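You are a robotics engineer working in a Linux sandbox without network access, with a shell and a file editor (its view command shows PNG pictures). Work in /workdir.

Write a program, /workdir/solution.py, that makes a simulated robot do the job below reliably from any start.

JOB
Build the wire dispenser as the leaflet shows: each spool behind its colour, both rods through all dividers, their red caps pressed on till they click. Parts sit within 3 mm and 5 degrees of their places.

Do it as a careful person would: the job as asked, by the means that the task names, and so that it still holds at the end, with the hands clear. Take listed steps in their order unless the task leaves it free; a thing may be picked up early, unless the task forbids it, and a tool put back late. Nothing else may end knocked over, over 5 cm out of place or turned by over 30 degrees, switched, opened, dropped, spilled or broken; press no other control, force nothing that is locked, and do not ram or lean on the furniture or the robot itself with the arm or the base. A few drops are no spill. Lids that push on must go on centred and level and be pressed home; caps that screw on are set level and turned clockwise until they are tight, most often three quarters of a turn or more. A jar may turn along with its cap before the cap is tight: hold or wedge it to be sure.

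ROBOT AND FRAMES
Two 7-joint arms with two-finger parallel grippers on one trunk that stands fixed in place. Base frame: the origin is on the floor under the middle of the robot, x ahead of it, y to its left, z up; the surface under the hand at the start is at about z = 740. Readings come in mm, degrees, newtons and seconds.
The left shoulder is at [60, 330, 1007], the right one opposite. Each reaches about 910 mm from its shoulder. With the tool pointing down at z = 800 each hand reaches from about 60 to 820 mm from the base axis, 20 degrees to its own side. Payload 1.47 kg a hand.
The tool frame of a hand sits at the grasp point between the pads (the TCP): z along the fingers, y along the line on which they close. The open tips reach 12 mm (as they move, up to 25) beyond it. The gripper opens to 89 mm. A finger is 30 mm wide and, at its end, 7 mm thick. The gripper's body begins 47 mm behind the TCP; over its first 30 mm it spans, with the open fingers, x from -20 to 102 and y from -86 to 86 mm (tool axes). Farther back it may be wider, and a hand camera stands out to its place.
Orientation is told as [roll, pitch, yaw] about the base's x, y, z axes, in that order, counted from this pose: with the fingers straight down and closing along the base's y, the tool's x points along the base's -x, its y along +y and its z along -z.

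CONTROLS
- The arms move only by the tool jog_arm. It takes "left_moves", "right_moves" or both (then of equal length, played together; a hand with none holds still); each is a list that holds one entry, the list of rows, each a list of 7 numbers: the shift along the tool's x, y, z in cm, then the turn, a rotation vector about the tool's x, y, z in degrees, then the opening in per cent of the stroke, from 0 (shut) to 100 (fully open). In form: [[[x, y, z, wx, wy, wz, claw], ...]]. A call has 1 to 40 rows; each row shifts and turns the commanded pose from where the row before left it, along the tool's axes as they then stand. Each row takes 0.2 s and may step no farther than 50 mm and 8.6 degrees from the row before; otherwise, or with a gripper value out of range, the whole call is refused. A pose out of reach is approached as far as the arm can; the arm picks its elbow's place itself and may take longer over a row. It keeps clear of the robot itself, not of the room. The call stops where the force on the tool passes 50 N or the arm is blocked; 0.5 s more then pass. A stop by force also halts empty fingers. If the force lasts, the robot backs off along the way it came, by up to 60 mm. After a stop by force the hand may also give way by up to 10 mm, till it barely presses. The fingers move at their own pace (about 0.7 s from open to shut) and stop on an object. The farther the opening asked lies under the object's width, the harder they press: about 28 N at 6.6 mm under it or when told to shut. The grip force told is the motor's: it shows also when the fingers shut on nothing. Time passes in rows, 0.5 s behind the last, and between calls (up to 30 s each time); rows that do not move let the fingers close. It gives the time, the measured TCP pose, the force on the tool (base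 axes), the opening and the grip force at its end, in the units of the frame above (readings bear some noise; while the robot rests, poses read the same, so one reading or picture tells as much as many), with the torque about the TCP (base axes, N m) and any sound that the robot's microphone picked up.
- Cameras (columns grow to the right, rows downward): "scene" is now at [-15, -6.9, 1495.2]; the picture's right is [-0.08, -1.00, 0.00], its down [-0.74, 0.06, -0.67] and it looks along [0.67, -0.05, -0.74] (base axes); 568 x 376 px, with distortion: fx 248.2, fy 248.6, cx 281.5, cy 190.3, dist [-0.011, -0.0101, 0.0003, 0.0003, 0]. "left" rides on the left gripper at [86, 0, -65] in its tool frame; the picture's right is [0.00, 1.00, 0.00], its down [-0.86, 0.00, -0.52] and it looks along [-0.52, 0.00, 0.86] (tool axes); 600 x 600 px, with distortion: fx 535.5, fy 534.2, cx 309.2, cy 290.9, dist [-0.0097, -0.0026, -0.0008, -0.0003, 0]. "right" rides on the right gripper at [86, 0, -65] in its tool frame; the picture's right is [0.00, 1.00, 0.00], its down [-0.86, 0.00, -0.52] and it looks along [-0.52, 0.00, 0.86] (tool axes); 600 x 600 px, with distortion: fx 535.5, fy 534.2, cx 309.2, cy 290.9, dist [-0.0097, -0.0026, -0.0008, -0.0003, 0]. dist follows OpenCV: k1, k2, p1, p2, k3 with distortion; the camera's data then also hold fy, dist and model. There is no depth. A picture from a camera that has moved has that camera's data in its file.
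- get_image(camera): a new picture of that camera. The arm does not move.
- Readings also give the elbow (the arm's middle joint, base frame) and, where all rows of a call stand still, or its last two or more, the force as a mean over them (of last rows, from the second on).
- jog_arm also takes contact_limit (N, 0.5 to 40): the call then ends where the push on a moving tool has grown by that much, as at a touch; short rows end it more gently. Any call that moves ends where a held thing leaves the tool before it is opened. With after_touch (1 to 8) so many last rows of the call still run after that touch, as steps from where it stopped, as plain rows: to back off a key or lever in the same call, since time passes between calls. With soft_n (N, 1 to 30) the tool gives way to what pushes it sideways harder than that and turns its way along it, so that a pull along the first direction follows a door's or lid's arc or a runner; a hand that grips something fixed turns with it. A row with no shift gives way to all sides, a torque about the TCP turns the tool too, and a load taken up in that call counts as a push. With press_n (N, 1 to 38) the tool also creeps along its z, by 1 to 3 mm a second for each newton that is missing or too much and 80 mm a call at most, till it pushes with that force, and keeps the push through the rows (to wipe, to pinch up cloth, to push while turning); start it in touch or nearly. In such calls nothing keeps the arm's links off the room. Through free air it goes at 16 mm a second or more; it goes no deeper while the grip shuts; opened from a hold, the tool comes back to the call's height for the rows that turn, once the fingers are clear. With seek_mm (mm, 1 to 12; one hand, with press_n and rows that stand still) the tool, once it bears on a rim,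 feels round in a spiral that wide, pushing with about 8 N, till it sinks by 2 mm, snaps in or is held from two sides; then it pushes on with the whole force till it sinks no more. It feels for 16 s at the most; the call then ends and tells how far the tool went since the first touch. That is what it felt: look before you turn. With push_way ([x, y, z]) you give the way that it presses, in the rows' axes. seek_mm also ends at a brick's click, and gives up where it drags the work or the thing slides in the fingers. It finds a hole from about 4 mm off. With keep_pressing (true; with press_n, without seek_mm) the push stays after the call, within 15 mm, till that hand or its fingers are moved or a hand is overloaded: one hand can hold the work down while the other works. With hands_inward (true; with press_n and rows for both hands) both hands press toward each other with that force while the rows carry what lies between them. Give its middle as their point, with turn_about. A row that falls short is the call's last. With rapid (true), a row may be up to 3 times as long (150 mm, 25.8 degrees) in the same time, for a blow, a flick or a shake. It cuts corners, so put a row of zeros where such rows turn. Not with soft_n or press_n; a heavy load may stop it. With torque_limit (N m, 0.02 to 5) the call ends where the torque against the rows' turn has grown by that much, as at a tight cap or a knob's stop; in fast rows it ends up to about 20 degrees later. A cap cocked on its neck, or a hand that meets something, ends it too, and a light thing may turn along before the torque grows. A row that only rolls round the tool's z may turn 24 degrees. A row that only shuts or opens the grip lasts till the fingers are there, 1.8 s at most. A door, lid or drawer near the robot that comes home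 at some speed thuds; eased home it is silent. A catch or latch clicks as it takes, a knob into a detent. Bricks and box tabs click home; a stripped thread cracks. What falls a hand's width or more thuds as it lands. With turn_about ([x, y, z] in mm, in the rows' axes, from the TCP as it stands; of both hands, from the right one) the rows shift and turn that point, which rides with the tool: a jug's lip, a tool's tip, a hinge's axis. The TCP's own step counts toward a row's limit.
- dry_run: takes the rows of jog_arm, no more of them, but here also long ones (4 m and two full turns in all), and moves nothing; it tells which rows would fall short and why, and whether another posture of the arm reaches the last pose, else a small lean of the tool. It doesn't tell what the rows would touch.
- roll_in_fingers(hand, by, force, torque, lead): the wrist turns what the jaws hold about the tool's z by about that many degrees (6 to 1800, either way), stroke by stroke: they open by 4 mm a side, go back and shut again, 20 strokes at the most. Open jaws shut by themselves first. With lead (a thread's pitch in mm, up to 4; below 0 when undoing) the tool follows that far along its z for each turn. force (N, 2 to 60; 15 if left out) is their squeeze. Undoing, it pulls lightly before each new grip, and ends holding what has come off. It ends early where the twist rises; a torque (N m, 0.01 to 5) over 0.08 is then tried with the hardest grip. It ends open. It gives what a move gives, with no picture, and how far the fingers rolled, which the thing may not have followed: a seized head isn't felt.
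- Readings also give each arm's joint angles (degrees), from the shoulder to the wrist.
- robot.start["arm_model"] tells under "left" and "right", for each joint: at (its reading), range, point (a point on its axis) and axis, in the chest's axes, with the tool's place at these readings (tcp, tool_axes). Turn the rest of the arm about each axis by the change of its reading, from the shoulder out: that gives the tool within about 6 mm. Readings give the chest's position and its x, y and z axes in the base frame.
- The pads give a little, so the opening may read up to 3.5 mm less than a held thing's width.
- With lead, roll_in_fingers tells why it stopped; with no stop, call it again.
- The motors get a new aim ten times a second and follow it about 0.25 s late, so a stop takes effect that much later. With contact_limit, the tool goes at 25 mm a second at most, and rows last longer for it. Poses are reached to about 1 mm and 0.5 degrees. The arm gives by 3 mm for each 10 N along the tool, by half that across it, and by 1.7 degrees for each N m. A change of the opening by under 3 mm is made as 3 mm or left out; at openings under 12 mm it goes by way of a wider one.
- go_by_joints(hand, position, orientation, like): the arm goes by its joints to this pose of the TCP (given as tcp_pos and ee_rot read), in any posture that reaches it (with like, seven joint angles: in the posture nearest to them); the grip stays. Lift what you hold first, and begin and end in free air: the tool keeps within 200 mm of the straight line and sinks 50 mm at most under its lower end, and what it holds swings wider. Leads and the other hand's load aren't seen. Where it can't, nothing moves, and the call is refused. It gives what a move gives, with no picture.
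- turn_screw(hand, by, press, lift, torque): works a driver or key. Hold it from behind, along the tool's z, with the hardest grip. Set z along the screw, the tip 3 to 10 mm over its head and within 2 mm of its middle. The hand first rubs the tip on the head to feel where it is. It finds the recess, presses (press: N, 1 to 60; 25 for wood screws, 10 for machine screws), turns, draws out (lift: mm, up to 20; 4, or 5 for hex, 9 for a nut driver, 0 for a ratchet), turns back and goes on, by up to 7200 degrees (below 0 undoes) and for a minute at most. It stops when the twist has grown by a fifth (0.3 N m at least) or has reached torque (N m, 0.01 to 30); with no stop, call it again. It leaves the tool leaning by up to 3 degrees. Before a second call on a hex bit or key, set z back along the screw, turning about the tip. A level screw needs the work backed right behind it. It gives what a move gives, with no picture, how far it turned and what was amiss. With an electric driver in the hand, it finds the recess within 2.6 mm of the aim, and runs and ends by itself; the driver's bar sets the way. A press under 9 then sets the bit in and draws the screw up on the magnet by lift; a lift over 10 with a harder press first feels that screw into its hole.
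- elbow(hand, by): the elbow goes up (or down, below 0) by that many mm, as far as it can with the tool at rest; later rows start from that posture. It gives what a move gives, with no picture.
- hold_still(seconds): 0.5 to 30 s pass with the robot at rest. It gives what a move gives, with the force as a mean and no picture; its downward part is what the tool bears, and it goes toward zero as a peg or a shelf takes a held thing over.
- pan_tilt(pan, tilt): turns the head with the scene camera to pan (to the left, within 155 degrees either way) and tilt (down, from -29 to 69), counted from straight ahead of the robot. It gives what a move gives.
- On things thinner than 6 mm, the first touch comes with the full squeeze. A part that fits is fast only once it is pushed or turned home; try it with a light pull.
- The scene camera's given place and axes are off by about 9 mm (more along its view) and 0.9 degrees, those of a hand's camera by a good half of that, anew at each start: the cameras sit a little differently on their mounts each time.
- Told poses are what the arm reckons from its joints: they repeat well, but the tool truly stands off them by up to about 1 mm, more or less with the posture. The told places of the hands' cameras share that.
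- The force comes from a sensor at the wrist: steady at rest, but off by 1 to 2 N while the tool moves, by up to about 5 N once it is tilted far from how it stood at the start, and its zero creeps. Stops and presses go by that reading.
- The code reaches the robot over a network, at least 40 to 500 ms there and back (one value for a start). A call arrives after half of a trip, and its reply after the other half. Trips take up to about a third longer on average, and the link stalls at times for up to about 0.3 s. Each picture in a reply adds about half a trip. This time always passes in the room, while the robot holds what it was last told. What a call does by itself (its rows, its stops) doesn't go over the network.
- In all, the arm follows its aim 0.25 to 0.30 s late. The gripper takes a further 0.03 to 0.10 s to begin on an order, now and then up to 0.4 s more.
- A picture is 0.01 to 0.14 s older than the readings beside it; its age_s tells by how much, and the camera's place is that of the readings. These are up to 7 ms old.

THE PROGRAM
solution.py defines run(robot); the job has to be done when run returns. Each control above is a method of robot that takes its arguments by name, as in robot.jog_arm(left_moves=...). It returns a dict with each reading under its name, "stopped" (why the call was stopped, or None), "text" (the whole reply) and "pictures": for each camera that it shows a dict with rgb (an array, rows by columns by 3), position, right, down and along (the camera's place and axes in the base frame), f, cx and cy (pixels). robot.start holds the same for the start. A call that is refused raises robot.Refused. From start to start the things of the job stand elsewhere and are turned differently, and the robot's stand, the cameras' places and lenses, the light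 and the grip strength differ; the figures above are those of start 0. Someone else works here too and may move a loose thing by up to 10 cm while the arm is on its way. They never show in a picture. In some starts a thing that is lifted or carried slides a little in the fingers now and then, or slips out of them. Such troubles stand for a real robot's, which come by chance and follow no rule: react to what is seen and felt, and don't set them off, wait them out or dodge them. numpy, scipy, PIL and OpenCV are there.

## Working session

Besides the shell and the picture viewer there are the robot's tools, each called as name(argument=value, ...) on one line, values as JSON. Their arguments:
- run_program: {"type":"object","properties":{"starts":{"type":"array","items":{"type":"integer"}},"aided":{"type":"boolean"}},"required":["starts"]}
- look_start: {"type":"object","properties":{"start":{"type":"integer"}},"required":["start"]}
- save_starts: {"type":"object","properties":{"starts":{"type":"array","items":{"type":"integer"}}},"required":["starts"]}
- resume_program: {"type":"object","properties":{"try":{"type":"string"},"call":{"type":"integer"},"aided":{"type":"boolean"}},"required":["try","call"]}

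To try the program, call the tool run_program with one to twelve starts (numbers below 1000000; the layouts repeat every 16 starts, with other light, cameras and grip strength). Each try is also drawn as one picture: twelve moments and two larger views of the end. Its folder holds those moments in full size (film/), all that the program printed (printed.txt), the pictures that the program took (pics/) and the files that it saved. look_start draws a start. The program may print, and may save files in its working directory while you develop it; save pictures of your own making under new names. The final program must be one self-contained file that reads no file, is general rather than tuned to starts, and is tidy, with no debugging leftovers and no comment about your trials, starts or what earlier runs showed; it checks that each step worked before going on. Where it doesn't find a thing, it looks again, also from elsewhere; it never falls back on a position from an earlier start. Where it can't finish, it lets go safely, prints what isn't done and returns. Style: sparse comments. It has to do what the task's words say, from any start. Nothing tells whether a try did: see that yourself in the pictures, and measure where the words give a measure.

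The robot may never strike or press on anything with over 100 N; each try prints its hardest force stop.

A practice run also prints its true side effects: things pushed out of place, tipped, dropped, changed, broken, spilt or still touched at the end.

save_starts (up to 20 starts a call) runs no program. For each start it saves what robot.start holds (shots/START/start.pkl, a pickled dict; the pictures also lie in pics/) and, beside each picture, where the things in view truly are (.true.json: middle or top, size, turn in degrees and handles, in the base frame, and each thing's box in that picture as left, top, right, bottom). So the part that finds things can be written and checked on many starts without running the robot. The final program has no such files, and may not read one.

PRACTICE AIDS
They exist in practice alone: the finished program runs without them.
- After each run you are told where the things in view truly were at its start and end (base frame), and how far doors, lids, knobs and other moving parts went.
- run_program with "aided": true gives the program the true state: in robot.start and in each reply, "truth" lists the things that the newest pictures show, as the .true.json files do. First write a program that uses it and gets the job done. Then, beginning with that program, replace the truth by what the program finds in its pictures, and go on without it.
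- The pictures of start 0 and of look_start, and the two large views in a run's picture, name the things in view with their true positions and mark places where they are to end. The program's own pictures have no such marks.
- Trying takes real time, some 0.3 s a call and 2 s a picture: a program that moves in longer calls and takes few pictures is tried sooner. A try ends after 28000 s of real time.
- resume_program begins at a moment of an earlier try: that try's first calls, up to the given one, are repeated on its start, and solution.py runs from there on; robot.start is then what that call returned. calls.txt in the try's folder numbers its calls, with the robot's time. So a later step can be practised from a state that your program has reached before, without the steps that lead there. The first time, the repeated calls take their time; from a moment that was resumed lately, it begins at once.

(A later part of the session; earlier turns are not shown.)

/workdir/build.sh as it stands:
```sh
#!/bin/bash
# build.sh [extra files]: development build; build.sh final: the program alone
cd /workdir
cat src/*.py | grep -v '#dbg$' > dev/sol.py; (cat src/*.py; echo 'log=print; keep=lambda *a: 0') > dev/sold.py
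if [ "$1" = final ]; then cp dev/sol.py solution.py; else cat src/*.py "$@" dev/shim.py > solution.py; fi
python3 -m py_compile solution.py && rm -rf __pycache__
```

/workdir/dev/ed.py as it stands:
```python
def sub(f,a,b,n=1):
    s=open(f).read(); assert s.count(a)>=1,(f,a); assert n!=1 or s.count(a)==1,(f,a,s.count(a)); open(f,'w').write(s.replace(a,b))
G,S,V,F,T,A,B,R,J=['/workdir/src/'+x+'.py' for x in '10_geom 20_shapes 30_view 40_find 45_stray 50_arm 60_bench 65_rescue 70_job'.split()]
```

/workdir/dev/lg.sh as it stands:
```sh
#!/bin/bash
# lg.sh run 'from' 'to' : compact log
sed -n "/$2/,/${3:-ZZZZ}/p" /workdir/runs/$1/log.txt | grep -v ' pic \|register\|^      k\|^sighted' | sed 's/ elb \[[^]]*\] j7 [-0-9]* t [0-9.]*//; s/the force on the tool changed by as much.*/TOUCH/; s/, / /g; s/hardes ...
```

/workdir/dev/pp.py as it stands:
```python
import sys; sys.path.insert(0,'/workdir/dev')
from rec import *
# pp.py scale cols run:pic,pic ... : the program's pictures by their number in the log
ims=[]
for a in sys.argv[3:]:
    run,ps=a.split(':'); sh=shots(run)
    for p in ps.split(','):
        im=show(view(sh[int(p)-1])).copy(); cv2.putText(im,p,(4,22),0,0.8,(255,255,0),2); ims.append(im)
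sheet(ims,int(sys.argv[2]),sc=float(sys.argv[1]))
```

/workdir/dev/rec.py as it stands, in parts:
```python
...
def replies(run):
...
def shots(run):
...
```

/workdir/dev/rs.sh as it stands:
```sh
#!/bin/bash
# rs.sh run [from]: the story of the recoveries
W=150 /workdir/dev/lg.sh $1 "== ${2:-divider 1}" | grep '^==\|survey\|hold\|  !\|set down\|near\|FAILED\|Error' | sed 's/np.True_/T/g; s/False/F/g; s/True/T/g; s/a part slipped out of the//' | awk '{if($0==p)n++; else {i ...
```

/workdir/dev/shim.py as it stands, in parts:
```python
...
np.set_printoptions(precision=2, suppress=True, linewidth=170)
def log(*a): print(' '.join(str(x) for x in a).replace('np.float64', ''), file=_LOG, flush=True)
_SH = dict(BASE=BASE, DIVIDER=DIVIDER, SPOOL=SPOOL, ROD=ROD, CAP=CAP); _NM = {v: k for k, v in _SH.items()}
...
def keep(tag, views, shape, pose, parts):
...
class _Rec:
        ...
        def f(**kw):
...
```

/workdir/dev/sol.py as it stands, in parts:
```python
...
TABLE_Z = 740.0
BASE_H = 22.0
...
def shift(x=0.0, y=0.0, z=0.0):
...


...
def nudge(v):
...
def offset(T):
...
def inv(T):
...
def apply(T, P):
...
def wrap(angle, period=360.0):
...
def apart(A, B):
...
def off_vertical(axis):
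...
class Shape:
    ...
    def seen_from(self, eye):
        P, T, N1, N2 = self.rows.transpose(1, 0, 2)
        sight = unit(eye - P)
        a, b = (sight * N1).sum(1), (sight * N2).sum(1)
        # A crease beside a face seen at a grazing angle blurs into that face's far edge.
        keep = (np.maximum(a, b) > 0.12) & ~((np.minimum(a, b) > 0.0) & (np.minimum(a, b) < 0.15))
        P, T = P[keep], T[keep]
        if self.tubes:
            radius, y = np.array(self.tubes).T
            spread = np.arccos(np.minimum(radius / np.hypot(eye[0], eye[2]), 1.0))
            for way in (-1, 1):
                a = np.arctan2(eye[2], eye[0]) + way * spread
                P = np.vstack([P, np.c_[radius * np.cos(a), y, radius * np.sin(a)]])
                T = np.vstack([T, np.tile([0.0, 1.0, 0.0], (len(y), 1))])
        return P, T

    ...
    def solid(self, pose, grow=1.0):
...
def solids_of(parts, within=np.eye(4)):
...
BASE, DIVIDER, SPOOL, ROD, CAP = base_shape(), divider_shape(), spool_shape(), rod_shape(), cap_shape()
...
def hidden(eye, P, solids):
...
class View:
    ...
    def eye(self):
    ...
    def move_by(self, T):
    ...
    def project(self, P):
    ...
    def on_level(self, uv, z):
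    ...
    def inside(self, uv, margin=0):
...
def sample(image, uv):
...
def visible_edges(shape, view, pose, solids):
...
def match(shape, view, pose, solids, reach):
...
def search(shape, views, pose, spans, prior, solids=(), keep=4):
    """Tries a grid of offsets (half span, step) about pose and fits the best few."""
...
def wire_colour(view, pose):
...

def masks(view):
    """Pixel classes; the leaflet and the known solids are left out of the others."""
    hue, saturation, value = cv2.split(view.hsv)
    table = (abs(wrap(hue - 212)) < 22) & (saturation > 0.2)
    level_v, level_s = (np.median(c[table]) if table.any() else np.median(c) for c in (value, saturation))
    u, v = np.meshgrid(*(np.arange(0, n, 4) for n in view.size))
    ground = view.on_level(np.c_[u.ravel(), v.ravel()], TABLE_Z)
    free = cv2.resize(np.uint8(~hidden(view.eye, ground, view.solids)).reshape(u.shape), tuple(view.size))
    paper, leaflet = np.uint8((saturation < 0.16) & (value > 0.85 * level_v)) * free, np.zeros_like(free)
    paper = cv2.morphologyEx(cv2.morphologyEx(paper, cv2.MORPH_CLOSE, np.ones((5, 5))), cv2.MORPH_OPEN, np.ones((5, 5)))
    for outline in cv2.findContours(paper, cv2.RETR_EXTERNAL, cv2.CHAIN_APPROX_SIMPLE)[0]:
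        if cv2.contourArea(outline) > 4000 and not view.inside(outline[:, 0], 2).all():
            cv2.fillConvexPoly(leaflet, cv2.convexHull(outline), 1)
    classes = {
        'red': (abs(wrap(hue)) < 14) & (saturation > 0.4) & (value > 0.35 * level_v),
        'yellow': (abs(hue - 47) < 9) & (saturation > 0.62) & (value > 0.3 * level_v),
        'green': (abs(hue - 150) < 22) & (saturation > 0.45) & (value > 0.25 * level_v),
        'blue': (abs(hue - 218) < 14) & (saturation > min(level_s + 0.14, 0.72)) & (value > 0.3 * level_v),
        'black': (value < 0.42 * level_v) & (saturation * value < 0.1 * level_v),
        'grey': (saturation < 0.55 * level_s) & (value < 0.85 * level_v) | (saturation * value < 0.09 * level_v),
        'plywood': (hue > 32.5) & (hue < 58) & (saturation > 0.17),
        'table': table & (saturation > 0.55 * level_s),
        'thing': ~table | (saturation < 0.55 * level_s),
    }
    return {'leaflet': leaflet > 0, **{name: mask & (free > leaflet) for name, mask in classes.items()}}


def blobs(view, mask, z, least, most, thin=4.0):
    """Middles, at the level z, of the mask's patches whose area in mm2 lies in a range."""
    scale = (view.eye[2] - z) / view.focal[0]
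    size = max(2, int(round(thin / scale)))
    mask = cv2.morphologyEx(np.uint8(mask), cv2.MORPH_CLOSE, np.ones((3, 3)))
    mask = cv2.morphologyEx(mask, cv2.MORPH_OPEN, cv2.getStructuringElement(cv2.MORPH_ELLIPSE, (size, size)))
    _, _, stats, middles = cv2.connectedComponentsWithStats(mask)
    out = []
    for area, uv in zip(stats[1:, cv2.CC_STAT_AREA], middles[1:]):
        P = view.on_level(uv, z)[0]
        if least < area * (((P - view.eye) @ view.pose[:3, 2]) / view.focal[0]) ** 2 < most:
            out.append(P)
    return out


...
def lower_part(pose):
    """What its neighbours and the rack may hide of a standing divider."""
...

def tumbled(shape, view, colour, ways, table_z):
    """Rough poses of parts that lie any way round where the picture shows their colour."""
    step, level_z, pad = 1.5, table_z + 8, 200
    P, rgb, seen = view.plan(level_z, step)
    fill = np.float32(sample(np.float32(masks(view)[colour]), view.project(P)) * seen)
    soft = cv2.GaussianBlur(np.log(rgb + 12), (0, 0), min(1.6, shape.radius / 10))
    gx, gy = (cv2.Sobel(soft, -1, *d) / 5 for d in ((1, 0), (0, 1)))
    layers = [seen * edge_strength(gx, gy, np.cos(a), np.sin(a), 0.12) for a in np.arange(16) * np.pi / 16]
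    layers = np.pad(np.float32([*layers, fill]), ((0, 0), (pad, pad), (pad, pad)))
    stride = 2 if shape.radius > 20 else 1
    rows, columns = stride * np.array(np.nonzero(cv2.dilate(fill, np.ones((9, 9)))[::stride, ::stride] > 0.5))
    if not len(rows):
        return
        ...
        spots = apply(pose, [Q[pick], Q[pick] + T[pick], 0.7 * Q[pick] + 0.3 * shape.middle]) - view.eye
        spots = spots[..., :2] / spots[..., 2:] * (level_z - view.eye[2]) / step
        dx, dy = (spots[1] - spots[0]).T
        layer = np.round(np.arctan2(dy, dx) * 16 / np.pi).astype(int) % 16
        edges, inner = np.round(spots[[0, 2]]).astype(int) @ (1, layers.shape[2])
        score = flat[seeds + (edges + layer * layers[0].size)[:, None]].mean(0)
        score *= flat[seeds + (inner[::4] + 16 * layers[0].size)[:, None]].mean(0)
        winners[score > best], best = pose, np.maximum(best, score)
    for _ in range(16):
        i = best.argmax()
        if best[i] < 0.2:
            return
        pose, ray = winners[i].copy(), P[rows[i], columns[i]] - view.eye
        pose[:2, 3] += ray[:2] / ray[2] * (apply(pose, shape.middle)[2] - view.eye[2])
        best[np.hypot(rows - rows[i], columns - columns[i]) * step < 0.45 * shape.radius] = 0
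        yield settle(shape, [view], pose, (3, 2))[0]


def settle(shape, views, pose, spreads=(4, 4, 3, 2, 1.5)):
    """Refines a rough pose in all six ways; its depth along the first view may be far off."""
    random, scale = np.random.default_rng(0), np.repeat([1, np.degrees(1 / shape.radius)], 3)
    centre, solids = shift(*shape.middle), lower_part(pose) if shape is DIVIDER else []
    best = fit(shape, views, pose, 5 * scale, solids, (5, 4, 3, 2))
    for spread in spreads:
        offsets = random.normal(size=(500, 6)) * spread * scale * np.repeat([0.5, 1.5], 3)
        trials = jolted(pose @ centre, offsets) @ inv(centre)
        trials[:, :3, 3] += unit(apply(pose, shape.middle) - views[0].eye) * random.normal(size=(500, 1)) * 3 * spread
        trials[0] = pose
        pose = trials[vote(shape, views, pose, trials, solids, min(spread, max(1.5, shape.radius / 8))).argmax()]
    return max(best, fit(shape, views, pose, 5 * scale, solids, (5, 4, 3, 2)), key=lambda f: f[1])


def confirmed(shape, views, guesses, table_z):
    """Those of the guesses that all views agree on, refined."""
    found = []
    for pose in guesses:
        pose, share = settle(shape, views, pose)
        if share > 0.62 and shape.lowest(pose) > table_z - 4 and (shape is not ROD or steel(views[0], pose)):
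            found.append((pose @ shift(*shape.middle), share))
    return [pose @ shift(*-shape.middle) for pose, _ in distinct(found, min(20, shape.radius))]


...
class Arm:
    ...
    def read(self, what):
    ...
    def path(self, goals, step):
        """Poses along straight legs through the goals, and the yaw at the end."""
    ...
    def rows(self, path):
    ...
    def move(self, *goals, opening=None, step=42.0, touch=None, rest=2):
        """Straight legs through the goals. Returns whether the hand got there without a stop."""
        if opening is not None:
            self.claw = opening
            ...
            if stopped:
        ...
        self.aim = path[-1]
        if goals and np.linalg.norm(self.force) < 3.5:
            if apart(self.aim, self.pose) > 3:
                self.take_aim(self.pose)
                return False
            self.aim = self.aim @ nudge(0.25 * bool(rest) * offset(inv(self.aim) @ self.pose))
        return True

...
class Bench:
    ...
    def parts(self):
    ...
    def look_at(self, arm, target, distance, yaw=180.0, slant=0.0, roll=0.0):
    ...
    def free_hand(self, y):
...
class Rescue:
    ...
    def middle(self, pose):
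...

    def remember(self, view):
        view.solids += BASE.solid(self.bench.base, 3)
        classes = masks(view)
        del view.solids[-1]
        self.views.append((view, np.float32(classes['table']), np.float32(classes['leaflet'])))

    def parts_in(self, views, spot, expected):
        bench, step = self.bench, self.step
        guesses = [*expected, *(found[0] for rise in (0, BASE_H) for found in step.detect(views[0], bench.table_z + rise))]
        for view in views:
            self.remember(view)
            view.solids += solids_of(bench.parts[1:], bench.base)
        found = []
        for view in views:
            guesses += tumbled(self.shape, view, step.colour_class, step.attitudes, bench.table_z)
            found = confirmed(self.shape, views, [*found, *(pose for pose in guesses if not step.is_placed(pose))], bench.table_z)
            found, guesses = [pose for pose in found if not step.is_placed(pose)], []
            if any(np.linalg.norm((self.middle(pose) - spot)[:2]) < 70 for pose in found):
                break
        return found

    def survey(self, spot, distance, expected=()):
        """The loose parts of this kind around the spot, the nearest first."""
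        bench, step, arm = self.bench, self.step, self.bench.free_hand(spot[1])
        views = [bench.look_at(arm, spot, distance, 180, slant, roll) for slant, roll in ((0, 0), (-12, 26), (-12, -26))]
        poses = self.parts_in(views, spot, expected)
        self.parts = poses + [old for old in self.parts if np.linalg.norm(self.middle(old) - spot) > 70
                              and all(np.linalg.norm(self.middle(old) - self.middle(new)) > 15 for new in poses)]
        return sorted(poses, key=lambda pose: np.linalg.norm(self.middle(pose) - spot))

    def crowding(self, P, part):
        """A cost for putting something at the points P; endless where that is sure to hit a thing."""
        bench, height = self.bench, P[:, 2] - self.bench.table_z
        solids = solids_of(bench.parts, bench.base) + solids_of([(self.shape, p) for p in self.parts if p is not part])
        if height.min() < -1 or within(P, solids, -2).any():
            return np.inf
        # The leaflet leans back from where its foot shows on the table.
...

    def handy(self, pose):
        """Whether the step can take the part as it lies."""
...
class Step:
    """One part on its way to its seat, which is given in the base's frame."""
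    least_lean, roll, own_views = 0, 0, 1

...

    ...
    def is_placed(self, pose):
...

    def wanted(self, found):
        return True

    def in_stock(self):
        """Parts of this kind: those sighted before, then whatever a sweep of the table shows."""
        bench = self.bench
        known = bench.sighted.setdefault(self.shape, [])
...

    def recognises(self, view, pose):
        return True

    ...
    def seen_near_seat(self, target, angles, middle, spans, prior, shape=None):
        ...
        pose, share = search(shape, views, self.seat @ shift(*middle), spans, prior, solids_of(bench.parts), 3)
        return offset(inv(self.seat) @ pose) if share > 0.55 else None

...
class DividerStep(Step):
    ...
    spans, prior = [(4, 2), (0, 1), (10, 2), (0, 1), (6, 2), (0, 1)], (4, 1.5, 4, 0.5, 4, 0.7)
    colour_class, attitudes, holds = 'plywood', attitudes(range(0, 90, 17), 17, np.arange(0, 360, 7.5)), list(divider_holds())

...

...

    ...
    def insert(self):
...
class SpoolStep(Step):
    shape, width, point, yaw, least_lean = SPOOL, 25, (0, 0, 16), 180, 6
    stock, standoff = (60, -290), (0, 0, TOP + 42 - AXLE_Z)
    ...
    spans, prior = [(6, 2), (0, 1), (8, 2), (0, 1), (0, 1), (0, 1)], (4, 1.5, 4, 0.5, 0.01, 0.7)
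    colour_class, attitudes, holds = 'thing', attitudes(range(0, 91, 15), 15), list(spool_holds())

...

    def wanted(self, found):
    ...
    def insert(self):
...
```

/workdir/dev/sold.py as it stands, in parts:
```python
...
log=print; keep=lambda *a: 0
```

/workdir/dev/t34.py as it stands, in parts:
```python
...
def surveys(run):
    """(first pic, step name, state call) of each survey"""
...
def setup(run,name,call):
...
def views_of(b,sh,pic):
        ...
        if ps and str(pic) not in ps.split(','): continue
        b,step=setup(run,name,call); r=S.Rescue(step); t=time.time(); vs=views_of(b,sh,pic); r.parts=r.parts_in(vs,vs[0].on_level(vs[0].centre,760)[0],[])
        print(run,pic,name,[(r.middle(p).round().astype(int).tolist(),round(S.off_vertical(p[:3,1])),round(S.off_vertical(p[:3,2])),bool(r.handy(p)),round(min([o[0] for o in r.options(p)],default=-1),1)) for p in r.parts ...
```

```bash
cd /workdir; for s in 27 16; do sed -n '/== the red spool/,$p' runs/024_start$s/log.txt | grep -A1 '^==\|seated' | grep '^==\|seated\|  k' | cut -c1-80 | tr '\n' ' ' | sed 's/==/\n==/g; s/   */ /g'; echo; done; grep -h -A400 '== the red' runs/022*/log.txt | awk '/^== the rear/{s=0} /^== the red/{s=1} s&&/seated/{printf "%s ", $NF}'
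```

```text
== the red spool call 273 seated [ 0.06 1.2 -0.52 -1.36 0. 0.21] 0.61 k031 
== the yellow spool call 296 seated [-0.05 -1.46 -0.72 1.21 0. -0.21] 0.53 k033 seated [ 0.83 -1.18 -0.29 -0.2 0. -0.03] 0.98 k044 
== the green spool call 398 seated [-0.79 -1.6 -0.7 1.47 0. -0.37] 0.63 k046 
== the blue spool call 420 seated [-0.1 -1.47 -0.62 1.07 -0. -0.11] 0.54 k048 seated [-0.2 -0.6 -0.17 -0.39 -0. -0.24] 0.99 k057 
== the black spool call 523 seated [-0.7 1.5 -0.64 -1.93 0. -0.05] 0.68 k059 
== the rear rod call 548 

== the red spool call 251 seated [ 0. -1.05 6.89 0.01 0. -0.5 ] 0.54 k026 seated [ 0.01 0.81 -0.21 0.19 -0. 0.78] 0.95 k033 
== the yellow spool call 320 seated [ 0.01 -1. 5.08 0.21 -0. 0.17] 0.55 k035 seated [-0.53 0.79 0.08 0.47 -0. -0.1 ] 0.99 k043 
== the green spool call 436 seated [-0.07 -0.64 2.32 0.73 0. -0.21] 0.65 k045 
== the blue spool call 457 seated [-0.13 -1.04 18.44 1.31 -0. 0.19] 0.31 k047 seated [ 0.41 -0.54 -0.28 0.01 0. 0.44] 0.95 k071 
== the black spool call 935 seated [ 0.07 0.02 24.11 0.01 -0. -0.3 ] 0.45 k073 seated [ 0.27 0.85 -0.54 0.33 0. -0.04] 0.98 k079 
== the rear rod call 996 
0.96 0.99 0.93 0.94 0.82 0.96 1.0 0.97 0.96 0.89 0.96 1.0 0.99 0.95 0.89 0.99 0.95 0.98 0.98 0.92 0.96 0.96 0.96 0.99 0.91 0.98 0.9 0.94 0.98 0.9 0.94 0.98 0.96 0.96 0.95 0.99 1.0 0.95 0.92 0.85 1.0 1.0 0.97 0.96 0.92 0.96 0.94 0.91 0.96 0.89 
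```

```bash
cd /workdir && cat > dev/t35.py <<'E'
import sys; sys.path.insert(0,'/workdir/dev')
from t34 import *
for run in sorted(glob.glob('/workdir/runs/02[024]_*')):
    run=run.split('/')[-1]; sh=shots(run); out=[]; name=''
    for l in open(f'/workdir/runs/{run}/log.txt'):
        m=re.match(r'== (.*) call (\d+)',l)
        if m: name,call=m[1],int(m[2])
        m=re.search(r' pic (\d+) (\w+)',l)
        if m: pic=int(m[1])
        if 'spool' in name and l.startswith('   seated'):
            b,step=setup(run,name,call); off=np.array(re.search(r'\[([^\]]*)\]',l)[1].split(),float)
            vs=views_of(b,sh,pic-1)[:2]
            for v in vs: v.move_by(S.inv(b.base))
            cs=[S.wire_colour(v,step.seat@S.nudge(off)) for v in vs]
            share=float(l.split()[-1])
            out.append(('.' if cs==[step.colour]*2 and share>0.8 else f' {step.colour}:{cs}:{share} '))
    print(run,''.join(out))
E
python3 dev/t35.py
```

```text
020_start17 .....
020_start19 .....
020_start24 .....
020_start26 .....
020_start27 .....
020_start7 .....
022_start28 .....
022_start29 .....
022_start30 .....
022_start31 .....
022_start32 .....
022_start33 .....
022_start34 .....
022_start35 .....
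022_start36 .....
022_start37 .....
024_start16  red:[None, None]:0.54 . yellow:[None, None]:0.55 . green:[None, None]:0.65  blue:[None, 'green']:0.31  blue:['green', 'green']:0.95  black:[None, None]:0.45 .
024_start19  red:[None, None]:0.52 . yellow:[None, None]:0.53  yellow:['yellow', None]:0.49  yellow:['black', None]:0.38 
024_start20  red:[None, None]:0.31  red:['red', None]:0.39  red:['yellow', 'black']:0.51 
024_start27  red:[None, None]:0.61  yellow:[None, None]:0.53 . green:[None, None]:0.63  blue:[None, None]:0.54 . black:[None, None]:0.68 
```

```bash
cd /workdir && C=170 dev/rs.sh 024_start20 'the red spool' | head -22; echo; C=170 dev/rs.sh 024_start19 'the yellow spool' | head -14; echo; grep -B8 -A1 'did not get' runs/024_start19/log.txt | sed 's/ elb \[[^]]*\] j7 [-0-9]*//; s/, / /g' | cut -c1-260
```

```text
== the red spool call 259
  near [ 699.42 -310.27  770.2    -0.12   -0.      0.02] 0.97
  !! Slipped(' right hand')
  survey []
  survey [([699.8 -259.8 770.4] 90 T) ([699.8 -359.9 770.5] 90 T) ([699.8 -209.8 770.2] 90 T) ([699.8 -159.8 770.2] 90 T)]
  near [ 699.53 -260.42  770.02   -0.33   -0.     -0.01] 0.97
  ! the part is not where it was seen
  near [ 699.4  -209.87  770.36   -0.21   -0.     -0.03] 0.95
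  ! the part is not where it was seen
  near [ 699.46 -359.97  770.29   -0.28   -0.      0.06] 0.96
  ! the part is not where it was seen
  near [ 699.39 -160.    770.43    0.      0.     -0.05] 1.0
  ! the part is not where it was seen
  survey [([699.7 -159.9 770.7] 90 T) ([699.7 -210.0 770.7] 90 T) ([699.7 -260.0 770.7] 91 T)]
  near [ 699.36 -159.89  770.59   -0.26    0.      0.02] 0.97
  ! the part is not where it was seen
  near [ 699.7  -209.91  770.76   -0.06    0.      0.05] 0.95
  ! the part is not where it was seen
  near [ 699.37 -259.8   770.55   -0.11    0.      0.01] 0.96
  ! the part is not where it was seen
  survey [([700.0 -360.0 770.2] 90 T) ([700.0 -259.8 770.2] 90 T) ([699.9 -209.6 770.1] 89 T)]
  near [ 699.47 -360.18  770.2    -0.18   -0.      0.01] 0.92

== the yellow spool call 443
  near [ 748.92 -208.16  770.89   -0.37   -0.      0.26] 0.99
  !! Slipped(' right hand')
  survey []
  survey [([749.4 -307.6 771.1] 90 T) ([749.2 -257.8 770.9] 90 T) ([749.9 -407.8 771.1] 90 T)]
  near [ 749.01 -307.93  770.25   -0.3    -0.      0.2 ] 0.97
  ! the part is not where it was seen
  near [ 748.92 -257.8   769.83   -0.3    -0.      0.27] 0.96
  ! the part is not where it was seen
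  near [ 749.07 -407.77  769.68   -0.1    -0.      0.28] 0.95
  ! the part is not where it was seen
  survey [([749.4 -257.5 771.4] 90 T) ([749.6 -307.8 771.7] 90 T) ([752.8 -412.9 767.1] 90 T)]
  near [ 748.83 -257.82  770.14   -0.15   -0.      0.31] 0.99
  ! the part is not where it was seen

  #84 l [707.2 181.1 967.0] [0.0 31.0 -180.0] F [0.0 -0.1 0.5] op 88.8 0.1 t 154.4 
  #85 l [707.5 181.6 967.1] [0.1 30.9 -179.9] F [-0.5 0.0 0.7] op 88.8 0.0 t 155.7 
  #86 l [716.0 245.3 956.3] [23.8 24.7 -162.9] F [0.2 0.2 0.7] op 88.8 0.0 t 157.6 
  #87 pic 22 left
  #88 l [687.4 125.8 942.6] [-25.6 33.5 163.8] F [-0.5 0.4 0.4] op 88.8 0.0 t 160.0 
  SHORT [ 0.22 -2.43  1.98  0.25  0.2  -0.14]
  #89 l [684.3 120.4 943.0] [-25.2 33.0 163.8] F [-0.5 0.3 0.4] op 88.8 0.1 t 160.9 
  SHORT [-0.79  2.55 -1.64 -0.15 -0.26  0.07]
  !! Trouble('the left hand did not get where it was sent')
  #90 l [708.5 187.7 1039.9] [0.0 31.0 179.7] F [-0.5 0.1 0.6] op 88.8 0.0 t 162.9 
```

```bash
cd /workdir && for a in "024_start20 red" "024_start19 yellow"; do set -- $a; sed -n "/== the $2 spool/,\$p" runs/$1/log.txt | grep -m14 -A14 'DROPPED' | grep -v elbow | sed 's/ elb \[[^]]*\] j7 [-0-9]*//; s/, / /g' | cut -c1-100 | head -3;  sed -n "/== the $2 spool/,/survey/p" runs/$1/log.txt | grep 'pic\|guess' | tail -12 | cut -c1-70 | paste - -; done; python3 - <<'E'
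import sys; sys.path.insert(0,'/workdir/dev')
from rec import *
o=replies('024_start19')
for n in (88,89): print(o[n][2]['text'][:900].replace('\n',' | '))
E
```

```text
DROPPED
  #276 r [586.7 101.1 919.9] [0.0 6.0 179.7] F [-0.4 0.4 0.2] op 0.0 19.8 t 436.9 
  !! Slipped('a part slipped out of the right hand')
   guess 0.22 [704. 296. 772.] tilt 51.0 low 5.4	   guess 0.48 [675. 328. 762.] tilt 39.0 low -2.5
   guess 0.16 [655. 166. 842.] tilt 61.0 low 74.5	   guess 0.21 [668. 258. 781.] tilt 79.0 low 15.0
   guess 0.28 [677. 246. 771.] tilt 85.0 low 6.0	   guess 0.23 [709. 243. 777.] tilt 45.0 low 10.8
   guess 0.22 [702. 303. 785.] tilt 37.0 low 20.6	   guess 0.27 [728. 233. 738.] tilt 77.0 low -29.1
   guess 0.25 [689. 321. 771.] tilt 87.0 low 6.3	   guess 0.35 [720. 307. 739.] tilt 45.0 low -27.4
   guess 0.2 [661. 193. 823.] tilt 49.0 low 56.1	   guess 0.31 [663. 281. 798.] tilt 86.0 low 32.9
DROPPED
  #457 r [652.2 -15.6 919.9] [-0.1 6.1 -179.6] F [0.0 0.1 -0.1] op 0.0 22.2 t 840.0 
  !! Slipped('a part slipped out of the right hand')
   guess 0.29 [756. 187. 772.] tilt 43.0 low 5.7	   guess 0.16 [731. 115. 813.] tilt 44.0 low 46.5
   guess 0.1 [705. 108. 843.] tilt 41.0 low 77.4	   guess 0.33 [719. 196. 777.] tilt 72.0 low 9.3
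   guess 0.29 [755. 198. 775.] tilt 71.0 low 7.5	   guess 0.24 [725. 164. 772.] tilt 87.0 low 6.5
   guess 0.28 [716. 213. 776.] tilt 73.0 low 8.5	   guess 0.15 [703.  71. 856.] tilt 89.0 low 91.2
   guess 0.19 [762. 172. 769.] tilt 48.0 low 2.8	   guess 0.18 [697. 115. 812.] tilt 84.0 low 45.9
   guess 0.32 [754. 201. 777.] tilt 74.0 low 9.6	   guess 0.19 [705. 111. 814.] tilt 46.0 low 48.1
time_s: 160.0 | left_tcp_pos: [687.4, 125.8, 942.6] | left_ee_rot: [-25.6, 33.5, 163.8] | left_ft_force: [-0.5, 0.4, 0.4] | left_torque: [-0.01, -0.08, -0.01] | left_opening: 88.8 | left_grip_force: 0.0 | left_joint angles: [50.3, 25.7, -30.1, 103.0, -36.2, 31.7, 44.8] | left_elbow: [188.0, 216.9, 1250.9] | right_tcp_pos: [459.6, -337.8, 1019.3] | right_ee_rot: [-0.2, 15.1, 179.8] | right_ft_force: [0.1, 0.2, 0.0] | right_torque: [0.0, 0.02, 0.01] | right_opening: 88.8 | right_grip_force: 0.0 | right_joint angles: [7.5, -27.0, -7.8, 138.4, -4.2, 53.3, 2.3] | right_elbow: [-25.1, -348.0, 1292.1] | left joints allow a turn about the tool's z of: [230.0, -190.0] | chest position: [-0.0, 0.2, 1007.1] | chest axes: [[1.0, -0.0001, 0.0], [0.0001, 1.0, -0.0002], [0.0, 0.0002, 1.0]] | head pan, tilt: [2.3, 49.2]
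time_s: 160.9 | left_tcp_pos: [684.3, 120.4, 943.0] | left_ee_rot: [-25.2, 33.0, 163.8] | left_ft_force: [-0.5, 0.3, 0.4] | left_torque: [-0.04, -0.08, -0.02] | left_opening: 88.8 | left_grip_force: 0.1 | left_joint angles: [50.3, 25.6, -29.5, 102.7, -35.5, 32.4, 44.2] | left_elbow: [187.1, 216.9, 1252.0] | right_tcp_pos: [459.6, -338.0, 1019.2] | right_ee_rot: [-0.2, 15.2, 179.8] | right_ft_force: [0.1, 0.0, -0.1] | right_torque: [0.01, 0.02, 0.01] | right_opening: 88.8 | right_grip_force: 0.0 | right_joint angles: [7.5, -27.0, -7.8, 138.4, -4.2, 53.3, 2.3] | right_elbow: [-25.1, -348.0, 1292.1] | left joints allow a turn about the tool's z of: [230.0, -190.0] | chest position: [-0.0, -0.0, 1007.1] | chest axes: [[1.0, 0.0, 0.0], [0.0, 1.0, 0.0], [0.0, 0.0, 1.0]] | head pan, tilt: [2.3, 49.2]
```

```bash
cd /workdir && python3 - <<'E'
import sys; sys.path.insert(0,'/workdir/dev')
from t34 import *
for r in (16,20,27,19):
    s=[x for x in surveys(f'024_start{r}') if 'spool' in x[1]]
    print(r,[(p,n.split()[1],l.count('(['),l.count('False')) for p,n,c,l in s[:16]])
E
```

```text
16 [(75, 'red', 4, 0), (94, 'yellow', 1, 1), (97, 'yellow', 1, 1), (102, 'yellow', 1, 0), (125, 'blue', 0, 0), (139, 'blue', 1, 0), (143, 'blue', 1, 0), (147, 'blue', 1, 0), (151, 'blue', 1, 1), (154, 'blue', 1, 0), (158, 'blue', 0, 0), (161, 'blue', 1, 1), (164, 'blue', 1, 1), (169, 'blue', 1, 0), (212, 'black', 2, 0)]
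20 [(75, 'red', 0, 0), (89, 'red', 4, 0), (96, 'red', 3, 0), (102, 'red', 3, 0), (108, 'red', 0, 0), (111, 'red', 0, 0), (114, 'red', 1, 0), (118, 'red', 3, 3), (121, 'red', 0, 0), (124, 'red', 5, 4), (129, 'red', 1, 0), (133, 'red', 0, 0), (136, 'red', 0, 0), (139, 'red', 3, 3), (142, 'red', 1, 0), (146, 'red', 0, 0)]
27 [(87, 'yellow', 3, 1), (90, 'yellow', 3, 1), (95, 'yellow', 1, 0), (116, 'blue', 2, 1), (119, 'blue', 1, 1), (124, 'blue', 2, 0)]
19 [(94, 'red', 3, 1), (97, 'red', 5, 1), (102, 'red', 1, 0), (119, 'yellow', 0, 0), (133, 'yellow', 3, 0), (139, 'yellow', 3, 0), (145, 'yellow', 3, 0), (151, 'yellow', 0, 0), (154, 'yellow', 0, 0), (157, 'yellow', 0, 0), (160, 'yellow', 3, 3), (163, 'yellow', 0, 0), (166, 'yellow', 0, 0), (169, 'yellow', 0, 0), (172, 'yellow', 0, 0), (175, 'yellow', 1, 1)]
```

```bash
cd /workdir && python3 dev/pp.py 0.66 3 024_start20:75 024_start19:119,133,175 024_start16:94 024_start27:87; C=200 dev/rs.sh 024_start19 'the yellow spool' | grep -v 'near\|not where' | sed -n 8,22p
```

```text
   x3
  survey [([556.7 -260.7 769.5] 117 F) ([722.3 191.4 772.2] 41 F) ([667.4 116.9 812.0] 44 F)]
  survey []
   x4
  survey [([633.0 283.5 836.7] 47 F)]
  survey []
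   x3
  !! Trouble('the part was not found')
  survey []
  survey [([749.5 -307.6 771.0] 90 T) ([749.3 -257.8 770.9] 90 T) ([750.0 -407.8 771.0] 90 T)]
  survey [([749.5 -257.9 771.4] 90 T) ([749.7 -307.9 771.7] 90 T) ([750.5 -408.9 770.9] 86 T)]
  survey [([749.6 -407.7 771.5] 90 T) ([749.2 -307.7 771.3] 90 T) ([748.9 -257.7 771.3] 89 T)]
  survey []
   x3
  survey [([726.9 186.5 774.0] 42 F) ([635.3 77.1 842.6] 44 F) ([674.3 119.1 807.1] 45 F)]
```

View /workdir/pics/m1.png

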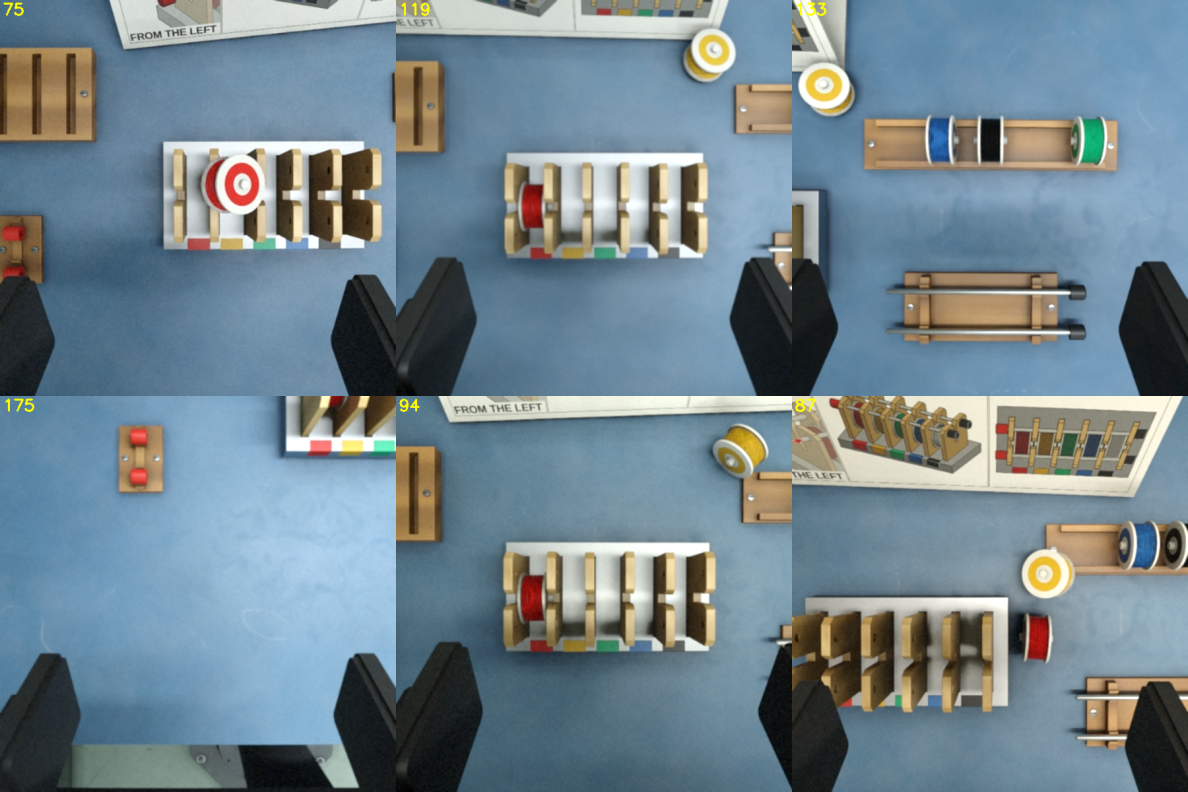

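```bash
cd /workdir && python3 - <<'E'
import sys; sys.path.insert(0,'dev')
from ed import *
s=open(F).read(); a=s.index('def masks(view):'); b=s.index('def blobs(')
s=s[:a]+'''def colour_classes(view):
    hue, saturation, value = cv2.split(view.hsv)
    table = (abs(wrap(hue - 212)) < 22) & (saturation > 0.2)
    level_v, level_s = (np.median(c[table]) if table.any() else np.median(c) for c in (value, saturation))
    return {
        'red': (abs(wrap(hue)) < 14) & (saturation > 0.4) & (value > 0.35 * level_v),
        'yellow': (abs(hue - 47) < 9) & (saturation > 0.62) & (value > 0.3 * level_v),
        'green': (abs(hue - 150) < 22) & (saturation > 0.45) & (value > 0.25 * level_v),
        'blue': (abs(hue - 218) < 14) & (saturation > min(level_s + 0.14, 0.72)) & (value > 0.3 * level_v),
        'black': (value < 0.42 * level_v) & (saturation * value < 0.1 * level_v),
        'grey': (saturation < 0.55 * level_s) & (value < 0.85 * level_v) | (saturation * value < 0.09 * level_v),
        'plywood': (hue > 32.5) & (hue < 58) & (saturation > 0.17),
        'paper': (saturation < 0.16) & (value > 0.85 * level_v),
        'table': table & (saturation > 0.55 * level_s),
    }


def masks(view, solids=()):
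    """The leaflet, and the colour classes outside it and the known solids."""
    classes = colour_classes(view)
    u, v = np.meshgrid(*(np.arange(0, n, 4) for n in view.size))
    ground = view.on_level(np.c_[u.ravel(), v.ravel()], TABLE_Z)
    free = cv2.resize(np.uint8(~hidden(view.eye, ground, [*view.solids, *solids])).reshape(u.shape), tuple(view.size))
    paper, leaflet = classes['paper'] * free, np.zeros_like(free)
    paper = cv2.morphologyEx(cv2.morphologyEx(paper, cv2.MORPH_CLOSE, np.ones((5, 5))), cv2.MORPH_OPEN, np.ones((5, 5)))
    for outline in cv2.findContours(paper, cv2.RETR_EXTERNAL, cv2.CHAIN_APPROX_SIMPLE)[0]:
        if cv2.contourArea(outline) > 4000 and not view.inside(outline[:, 0], 2).all():
            cv2.fillConvexPoly(leaflet, cv2.convexHull(outline), 1)
    return {'leaflet': leaflet > 0, **{name: mask & (free > leaflet) for name, mask in classes.items()}}


'''+s[b:]
open(F,'w').write(s)
sub(T,'''def tumbled(shape, view, colour, ways, table_z):
    """Rough poses of parts that lie any way round where the picture shows their colour."""''','''def tumbled(shape, view, mask, ways, table_z):
    """Rough poses of parts that lie any way round where the mask is set."""''')
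sub(T,"np.float32(masks(view)[colour])","np.float32(mask)")
sub(T,"for _ in range(16):","for _ in range(22):")
sub(T,"yield settle(shape, [view], pose, (3, 2))[0]","yield settle(shape, [view], pose, (), (3, 2))[0]")
sub(T,"def settle(shape, views, pose, spreads=","def settle(shape, views, pose, solids, spreads=")
sub(T,"centre, solids = shift(*shape.middle), lower_part(pose) if shape is DIVIDER else []","centre, solids = shift(*shape.middle), [*solids, *(lower_part(pose) if shape is DIVIDER else ())]")
sub(T,"def confirmed(shape, views, guesses, table_z):","def confirmed(shape, views, guesses, solids, table_z):")
sub(T,"pose, share = settle(shape, views, pose)","pose, share = settle(shape, views, pose, solids)\n        shown = sum(len(visible_edges(shape, view, pose, solids)[0]) >= 25 for view in views) > 1")
sub(T,"if share > 0.62 and shape.lowest","if shown and share > 0.62 and shape.lowest")
sub(S,"np.hypot(eye[0], eye[2]), 1.0))","max(np.hypot(eye[0], eye[2]), 1e-6), 1.0))")
s=open(R).read(); a=s.index('    def remember(self, view):'); b=s.index('    def crowding(')
s=s[:a]+'''    def remember(self, view):
        white = BASE.solid(self.bench.base, 3) + solids_of([(SPOOL, pose) for pose in self.parts if self.shape is SPOOL])
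        classes = masks(view, white)
        self.views.append((view, np.float32(classes['table']), np.float32(classes['leaflet'])))

    def parts_in(self, views, spot, expected):
        bench, step, found = self.bench, self.step, []
        guesses = [*expected, *(f[0] for rise in (0, BASE_H) for f in step.detect(views[0], bench.table_z + rise))]
        for view in views:
            guesses += tumbled(self.shape, view, step.pixels(view), step.attitudes, bench.table_z)
            loose = [*found, *(pose for pose in guesses if not step.is_placed(pose))]
            found = confirmed(self.shape, views, loose, solids_of(bench.parts[1:], bench.base), bench.table_z)
            found, guesses = [pose for pose in found if not step.is_placed(pose)], []
            if any(np.linalg.norm((self.middle(pose) - spot)[:2]) < 70 for pose in found):
                break
        return found

    def is_wanted(self, views, pose):
        inner = apply(pose, (self.shape.rows[:, 0] + self.shape.middle) / 2)
        return max(sample(np.float32(self.step.pixels(view)), view.project(inner)).mean() for view in views) > 0.5

    def survey(self, spot, distance, expected=()):
        """The wanted parts that lie loose around the spot, the nearest first."""
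        arm = self.bench.free_hand(spot[1])
        views = [self.bench.look_at(arm, spot, distance, 180, slant, roll) for slant, roll in ((0, 0), (-12, 26), (-12, -26))]
        poses = self.parts_in(views, spot, expected)
        self.parts = poses + [old for old in self.parts if np.linalg.norm(self.middle(old) - spot) > 70
                              and all(np.linalg.norm(self.middle(old) - self.middle(new)) > 15 for new in poses)]
        for view in views:
            self.remember(view)
        poses = [pose for pose in poses if self.shape is not SPOOL or self.is_wanted(views, pose)]
        log('  survey', [(self.middle(p).round(1).tolist(), round(off_vertical(p[:3, 1])), self.handy(p)) for p in poses]) #dbg
        for p in poses[:3]: keep('survey', views, self.shape, p, []) #dbg
        return sorted(poses, key=lambda pose: np.linalg.norm(self.middle(pose) - spot))

'''+s[b:]
open(R,'w').write(s)
sub(J,'''    def wanted(self, found):
        return True
''','''    def wanted(self, found):
        return True

    def pixels(self, view):
        return colour_classes(view)[self.colour]
''')
sub(J,'''    def recognises(self, view, pose):
        return wire_colour''','''    def pixels(self, view):
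        return (cv2.dilate(np.uint8(super().pixels(view)), np.ones((17, 17))) > 0) & ~colour_classes(view)['table'] | super().pixels(view)

    def recognises(self, view, pose):
        return wire_colour''')
sub(J,"colour_class, attitudes, holds = 'thing', attitudes","attitudes, holds = attitudes")
sub(J,"colour_class, attitudes","colour, attitudes",0)
sub(J,"least_lean, roll, own_views = 0, 0, 1","least_lean, roll, own_views, sure = 0, 0, 1, 0.55")
sub(J,"shape, width, point, yaw, least_lean = SPOOL, 25, (0, 0, 16), 180, 6","shape, width, point, yaw, least_lean, sure = SPOOL, 25, (0, 0, 16), 180, 6, 0.72")
sub(J,"return offset(inv(self.seat) @ pose) if share > 0.55 else None","there = share > self.sure and any(self.recognises(view, pose) for view in views)\n        return offset(inv(self.seat) @ pose) if there else None")
sub(A,'''        if goals and np.linalg.norm(self.force) < 3.5:
            if apart(self.aim, self.pose) > 3:
''','''        if goals and np.linalg.norm(self.force) < 3.5:
            if apart(self.aim, self.pose) > 3:
                self.move(rest=4)
            if apart(self.aim, self.pose) > 3:
''')
s=open('dev/t34.py').read().replace("760)[0],[])","760)[0],[]); [r.remember(v) for v in vs]").replace("bool(r.handy(p)),","bool(r.handy(p)),'W' if r.is_wanted(vs,p) else '-',"); open('dev/t34.py','w').write(s)
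E
./build.sh; (python3 dev/t34.py 024_start20:75,118,124 024_start19:94,119,133,160,175 > /tmp/a.txt &  python3 dev/t34.py 024_start16:75,94,125,151,158,212 024_start27:87,116 > /tmp/b.txt; wait); cat /tmp/a.txt /tmp/b.txt | sed 's/np.float64//g; s/, / /g'
```

```text
024_start20 75 the red spool [([597 70 837] 31 64 False 'W' (5.7))] 5.1 s; was 0
024_start20 118 the red spool [([597 69 837] 31 68 False 'W' (5.7))] 6.8 s; was 3
024_start20 124 the red spool [([700 -160 771] 90 3 True '-' (1.8)) ([700 -210 771] 90 1 True '-' (1.9)) ([699 -259 772] 90 5 True '-' (1.7))] 8.6 s; was 5
024_start19 94 the red spool [([749 -208 771] 90 16 True '-' (2.5)) ([641 -335 758] 12 78 False 'W' (5.1)) ([750 -308 771] 90 18 True '-' (2.4))] 10.5 s; was 3
024_start19 119 the yellow spool [([805 -135 757] 10 88 False 'W' (27.4))] 16.1 s; was 0
024_start19 133 the yellow spool [([749 -308 771] 90 2 True '-' (3.0)) ([749 -258 771] 90 8 True '-' (3.5)) ([803 -133 757] 11 100 False 'W' (29.1)) ([750 -408 771] 90 1 True '-' (2.4))] 9.3 s; was 3
024_start19 160 the yellow spool [] 1.9 s; was 3
024_start19 175 the yellow spool [] 3.5 s; was 1
024_start16 75 the red spool [([700 -260 770] 90 19 True '-' (1.2)) ([701 -460 770] 90 2 True '-' (1.2)) ([700 -360 770] 90 1 True '-' (1.2)) ([646 -382 764] 90 1 True 'W' (2.7))] 8.6 s; was 4
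024_start16 94 the yellow spool [([742 -208 765] 89 8 False 'W' (2.8))] 16.5 s; was 1
024_start16 125 the blue spool [([749 -68 756] 2 91 False 'W' (8.7))] 17.5 s; was 0
024_start16 151 the blue spool [] 2.2 s; was 1
024_start16 158 the blue spool [] 1.6 s; was 0
024_start16 212 the black spool [([624 -247 764] 90 2 True 'W' (1.2)) ([433 -101 764] 90 2 True '-' (1.8))] 4.5 s; was 2
024_start27 87 the yellow spool [([700 -361 770] 90 3 True '-' (2.4)) ([671 -271 761] 26 66 False 'W' (4.7)) ([604 -257 763] 94 10 True '-' (4.8))] 9.5 s; was 3
024_start27 116 the blue spool [([486 -261 764] 90 14 True '-' (1.2)) ([709 -257 756] 6 96 False 'W' (8.3))] 15.0 s; was 2
```

```bash
cd /workdir && ls && wc -l src/*.py && cat build.sh && ls dev
```

```text
build.sh
dev
pics
resume.sh
runs
shots
solution.py
src
src_bak_012
src_bak_016
src_bak_021
start0
  128 src/10_geom.py
  199 src/20_shapes.py
  187 src/30_view.py
  291 src/40_find.py
   70 src/45_stray.py
  276 src/50_arm.py
  184 src/60_bench.py
  205 src/65_rescue.py
  534 src/70_job.py
 2074 total
#!/bin/bash
# build.sh [extra files]: development build; build.sh final: the program alone
cd /workdir
cat src/*.py | grep -v '#dbg$' > dev/sol.py; (cat src/*.py; echo 'log=print; keep=lambda *a: 0') > dev/sold.py
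if [ "$1" = final ]; then cp dev/sol.py solution.py; else cat src/*.py "$@" dev/shim.py > solution.py; fi
python3 -m py_compile solution.py && rm -rf __pycache__
base.py
cal.py
cal0.pkl
cal_007_start0.pkl
cal_007_start3.pkl
cal_007_start6.pkl
crop.py
e1.py
e2.py
e3.py
e4.py
ed.py
hr.py
jl.py
jw.py
km.py
lg.sh
m1.py
mont.py
pp.py
rec.py
rs.sh
s1.py
s2.py
s3.py
s4.py
shim.py
sol.py
sold.py
st.py
t1.py
t10.py
t11.py
t12.py
t13.py
t14.py
t2.py
t20.py
t21.py
t22.py
t23.py
t24.py
t25.py
t26.py
t27.py
t28.py
t29.py
t3.py
t30.py
t31.py
t32.py
t33.py
t34.py
t35.py
t4.py
t5.py
t6.py
t7.py
t8.py
t9.py
vis.py
x_drop.py
x_one.py
x_probe.py
x_rodviews.py
x_slip.py
```

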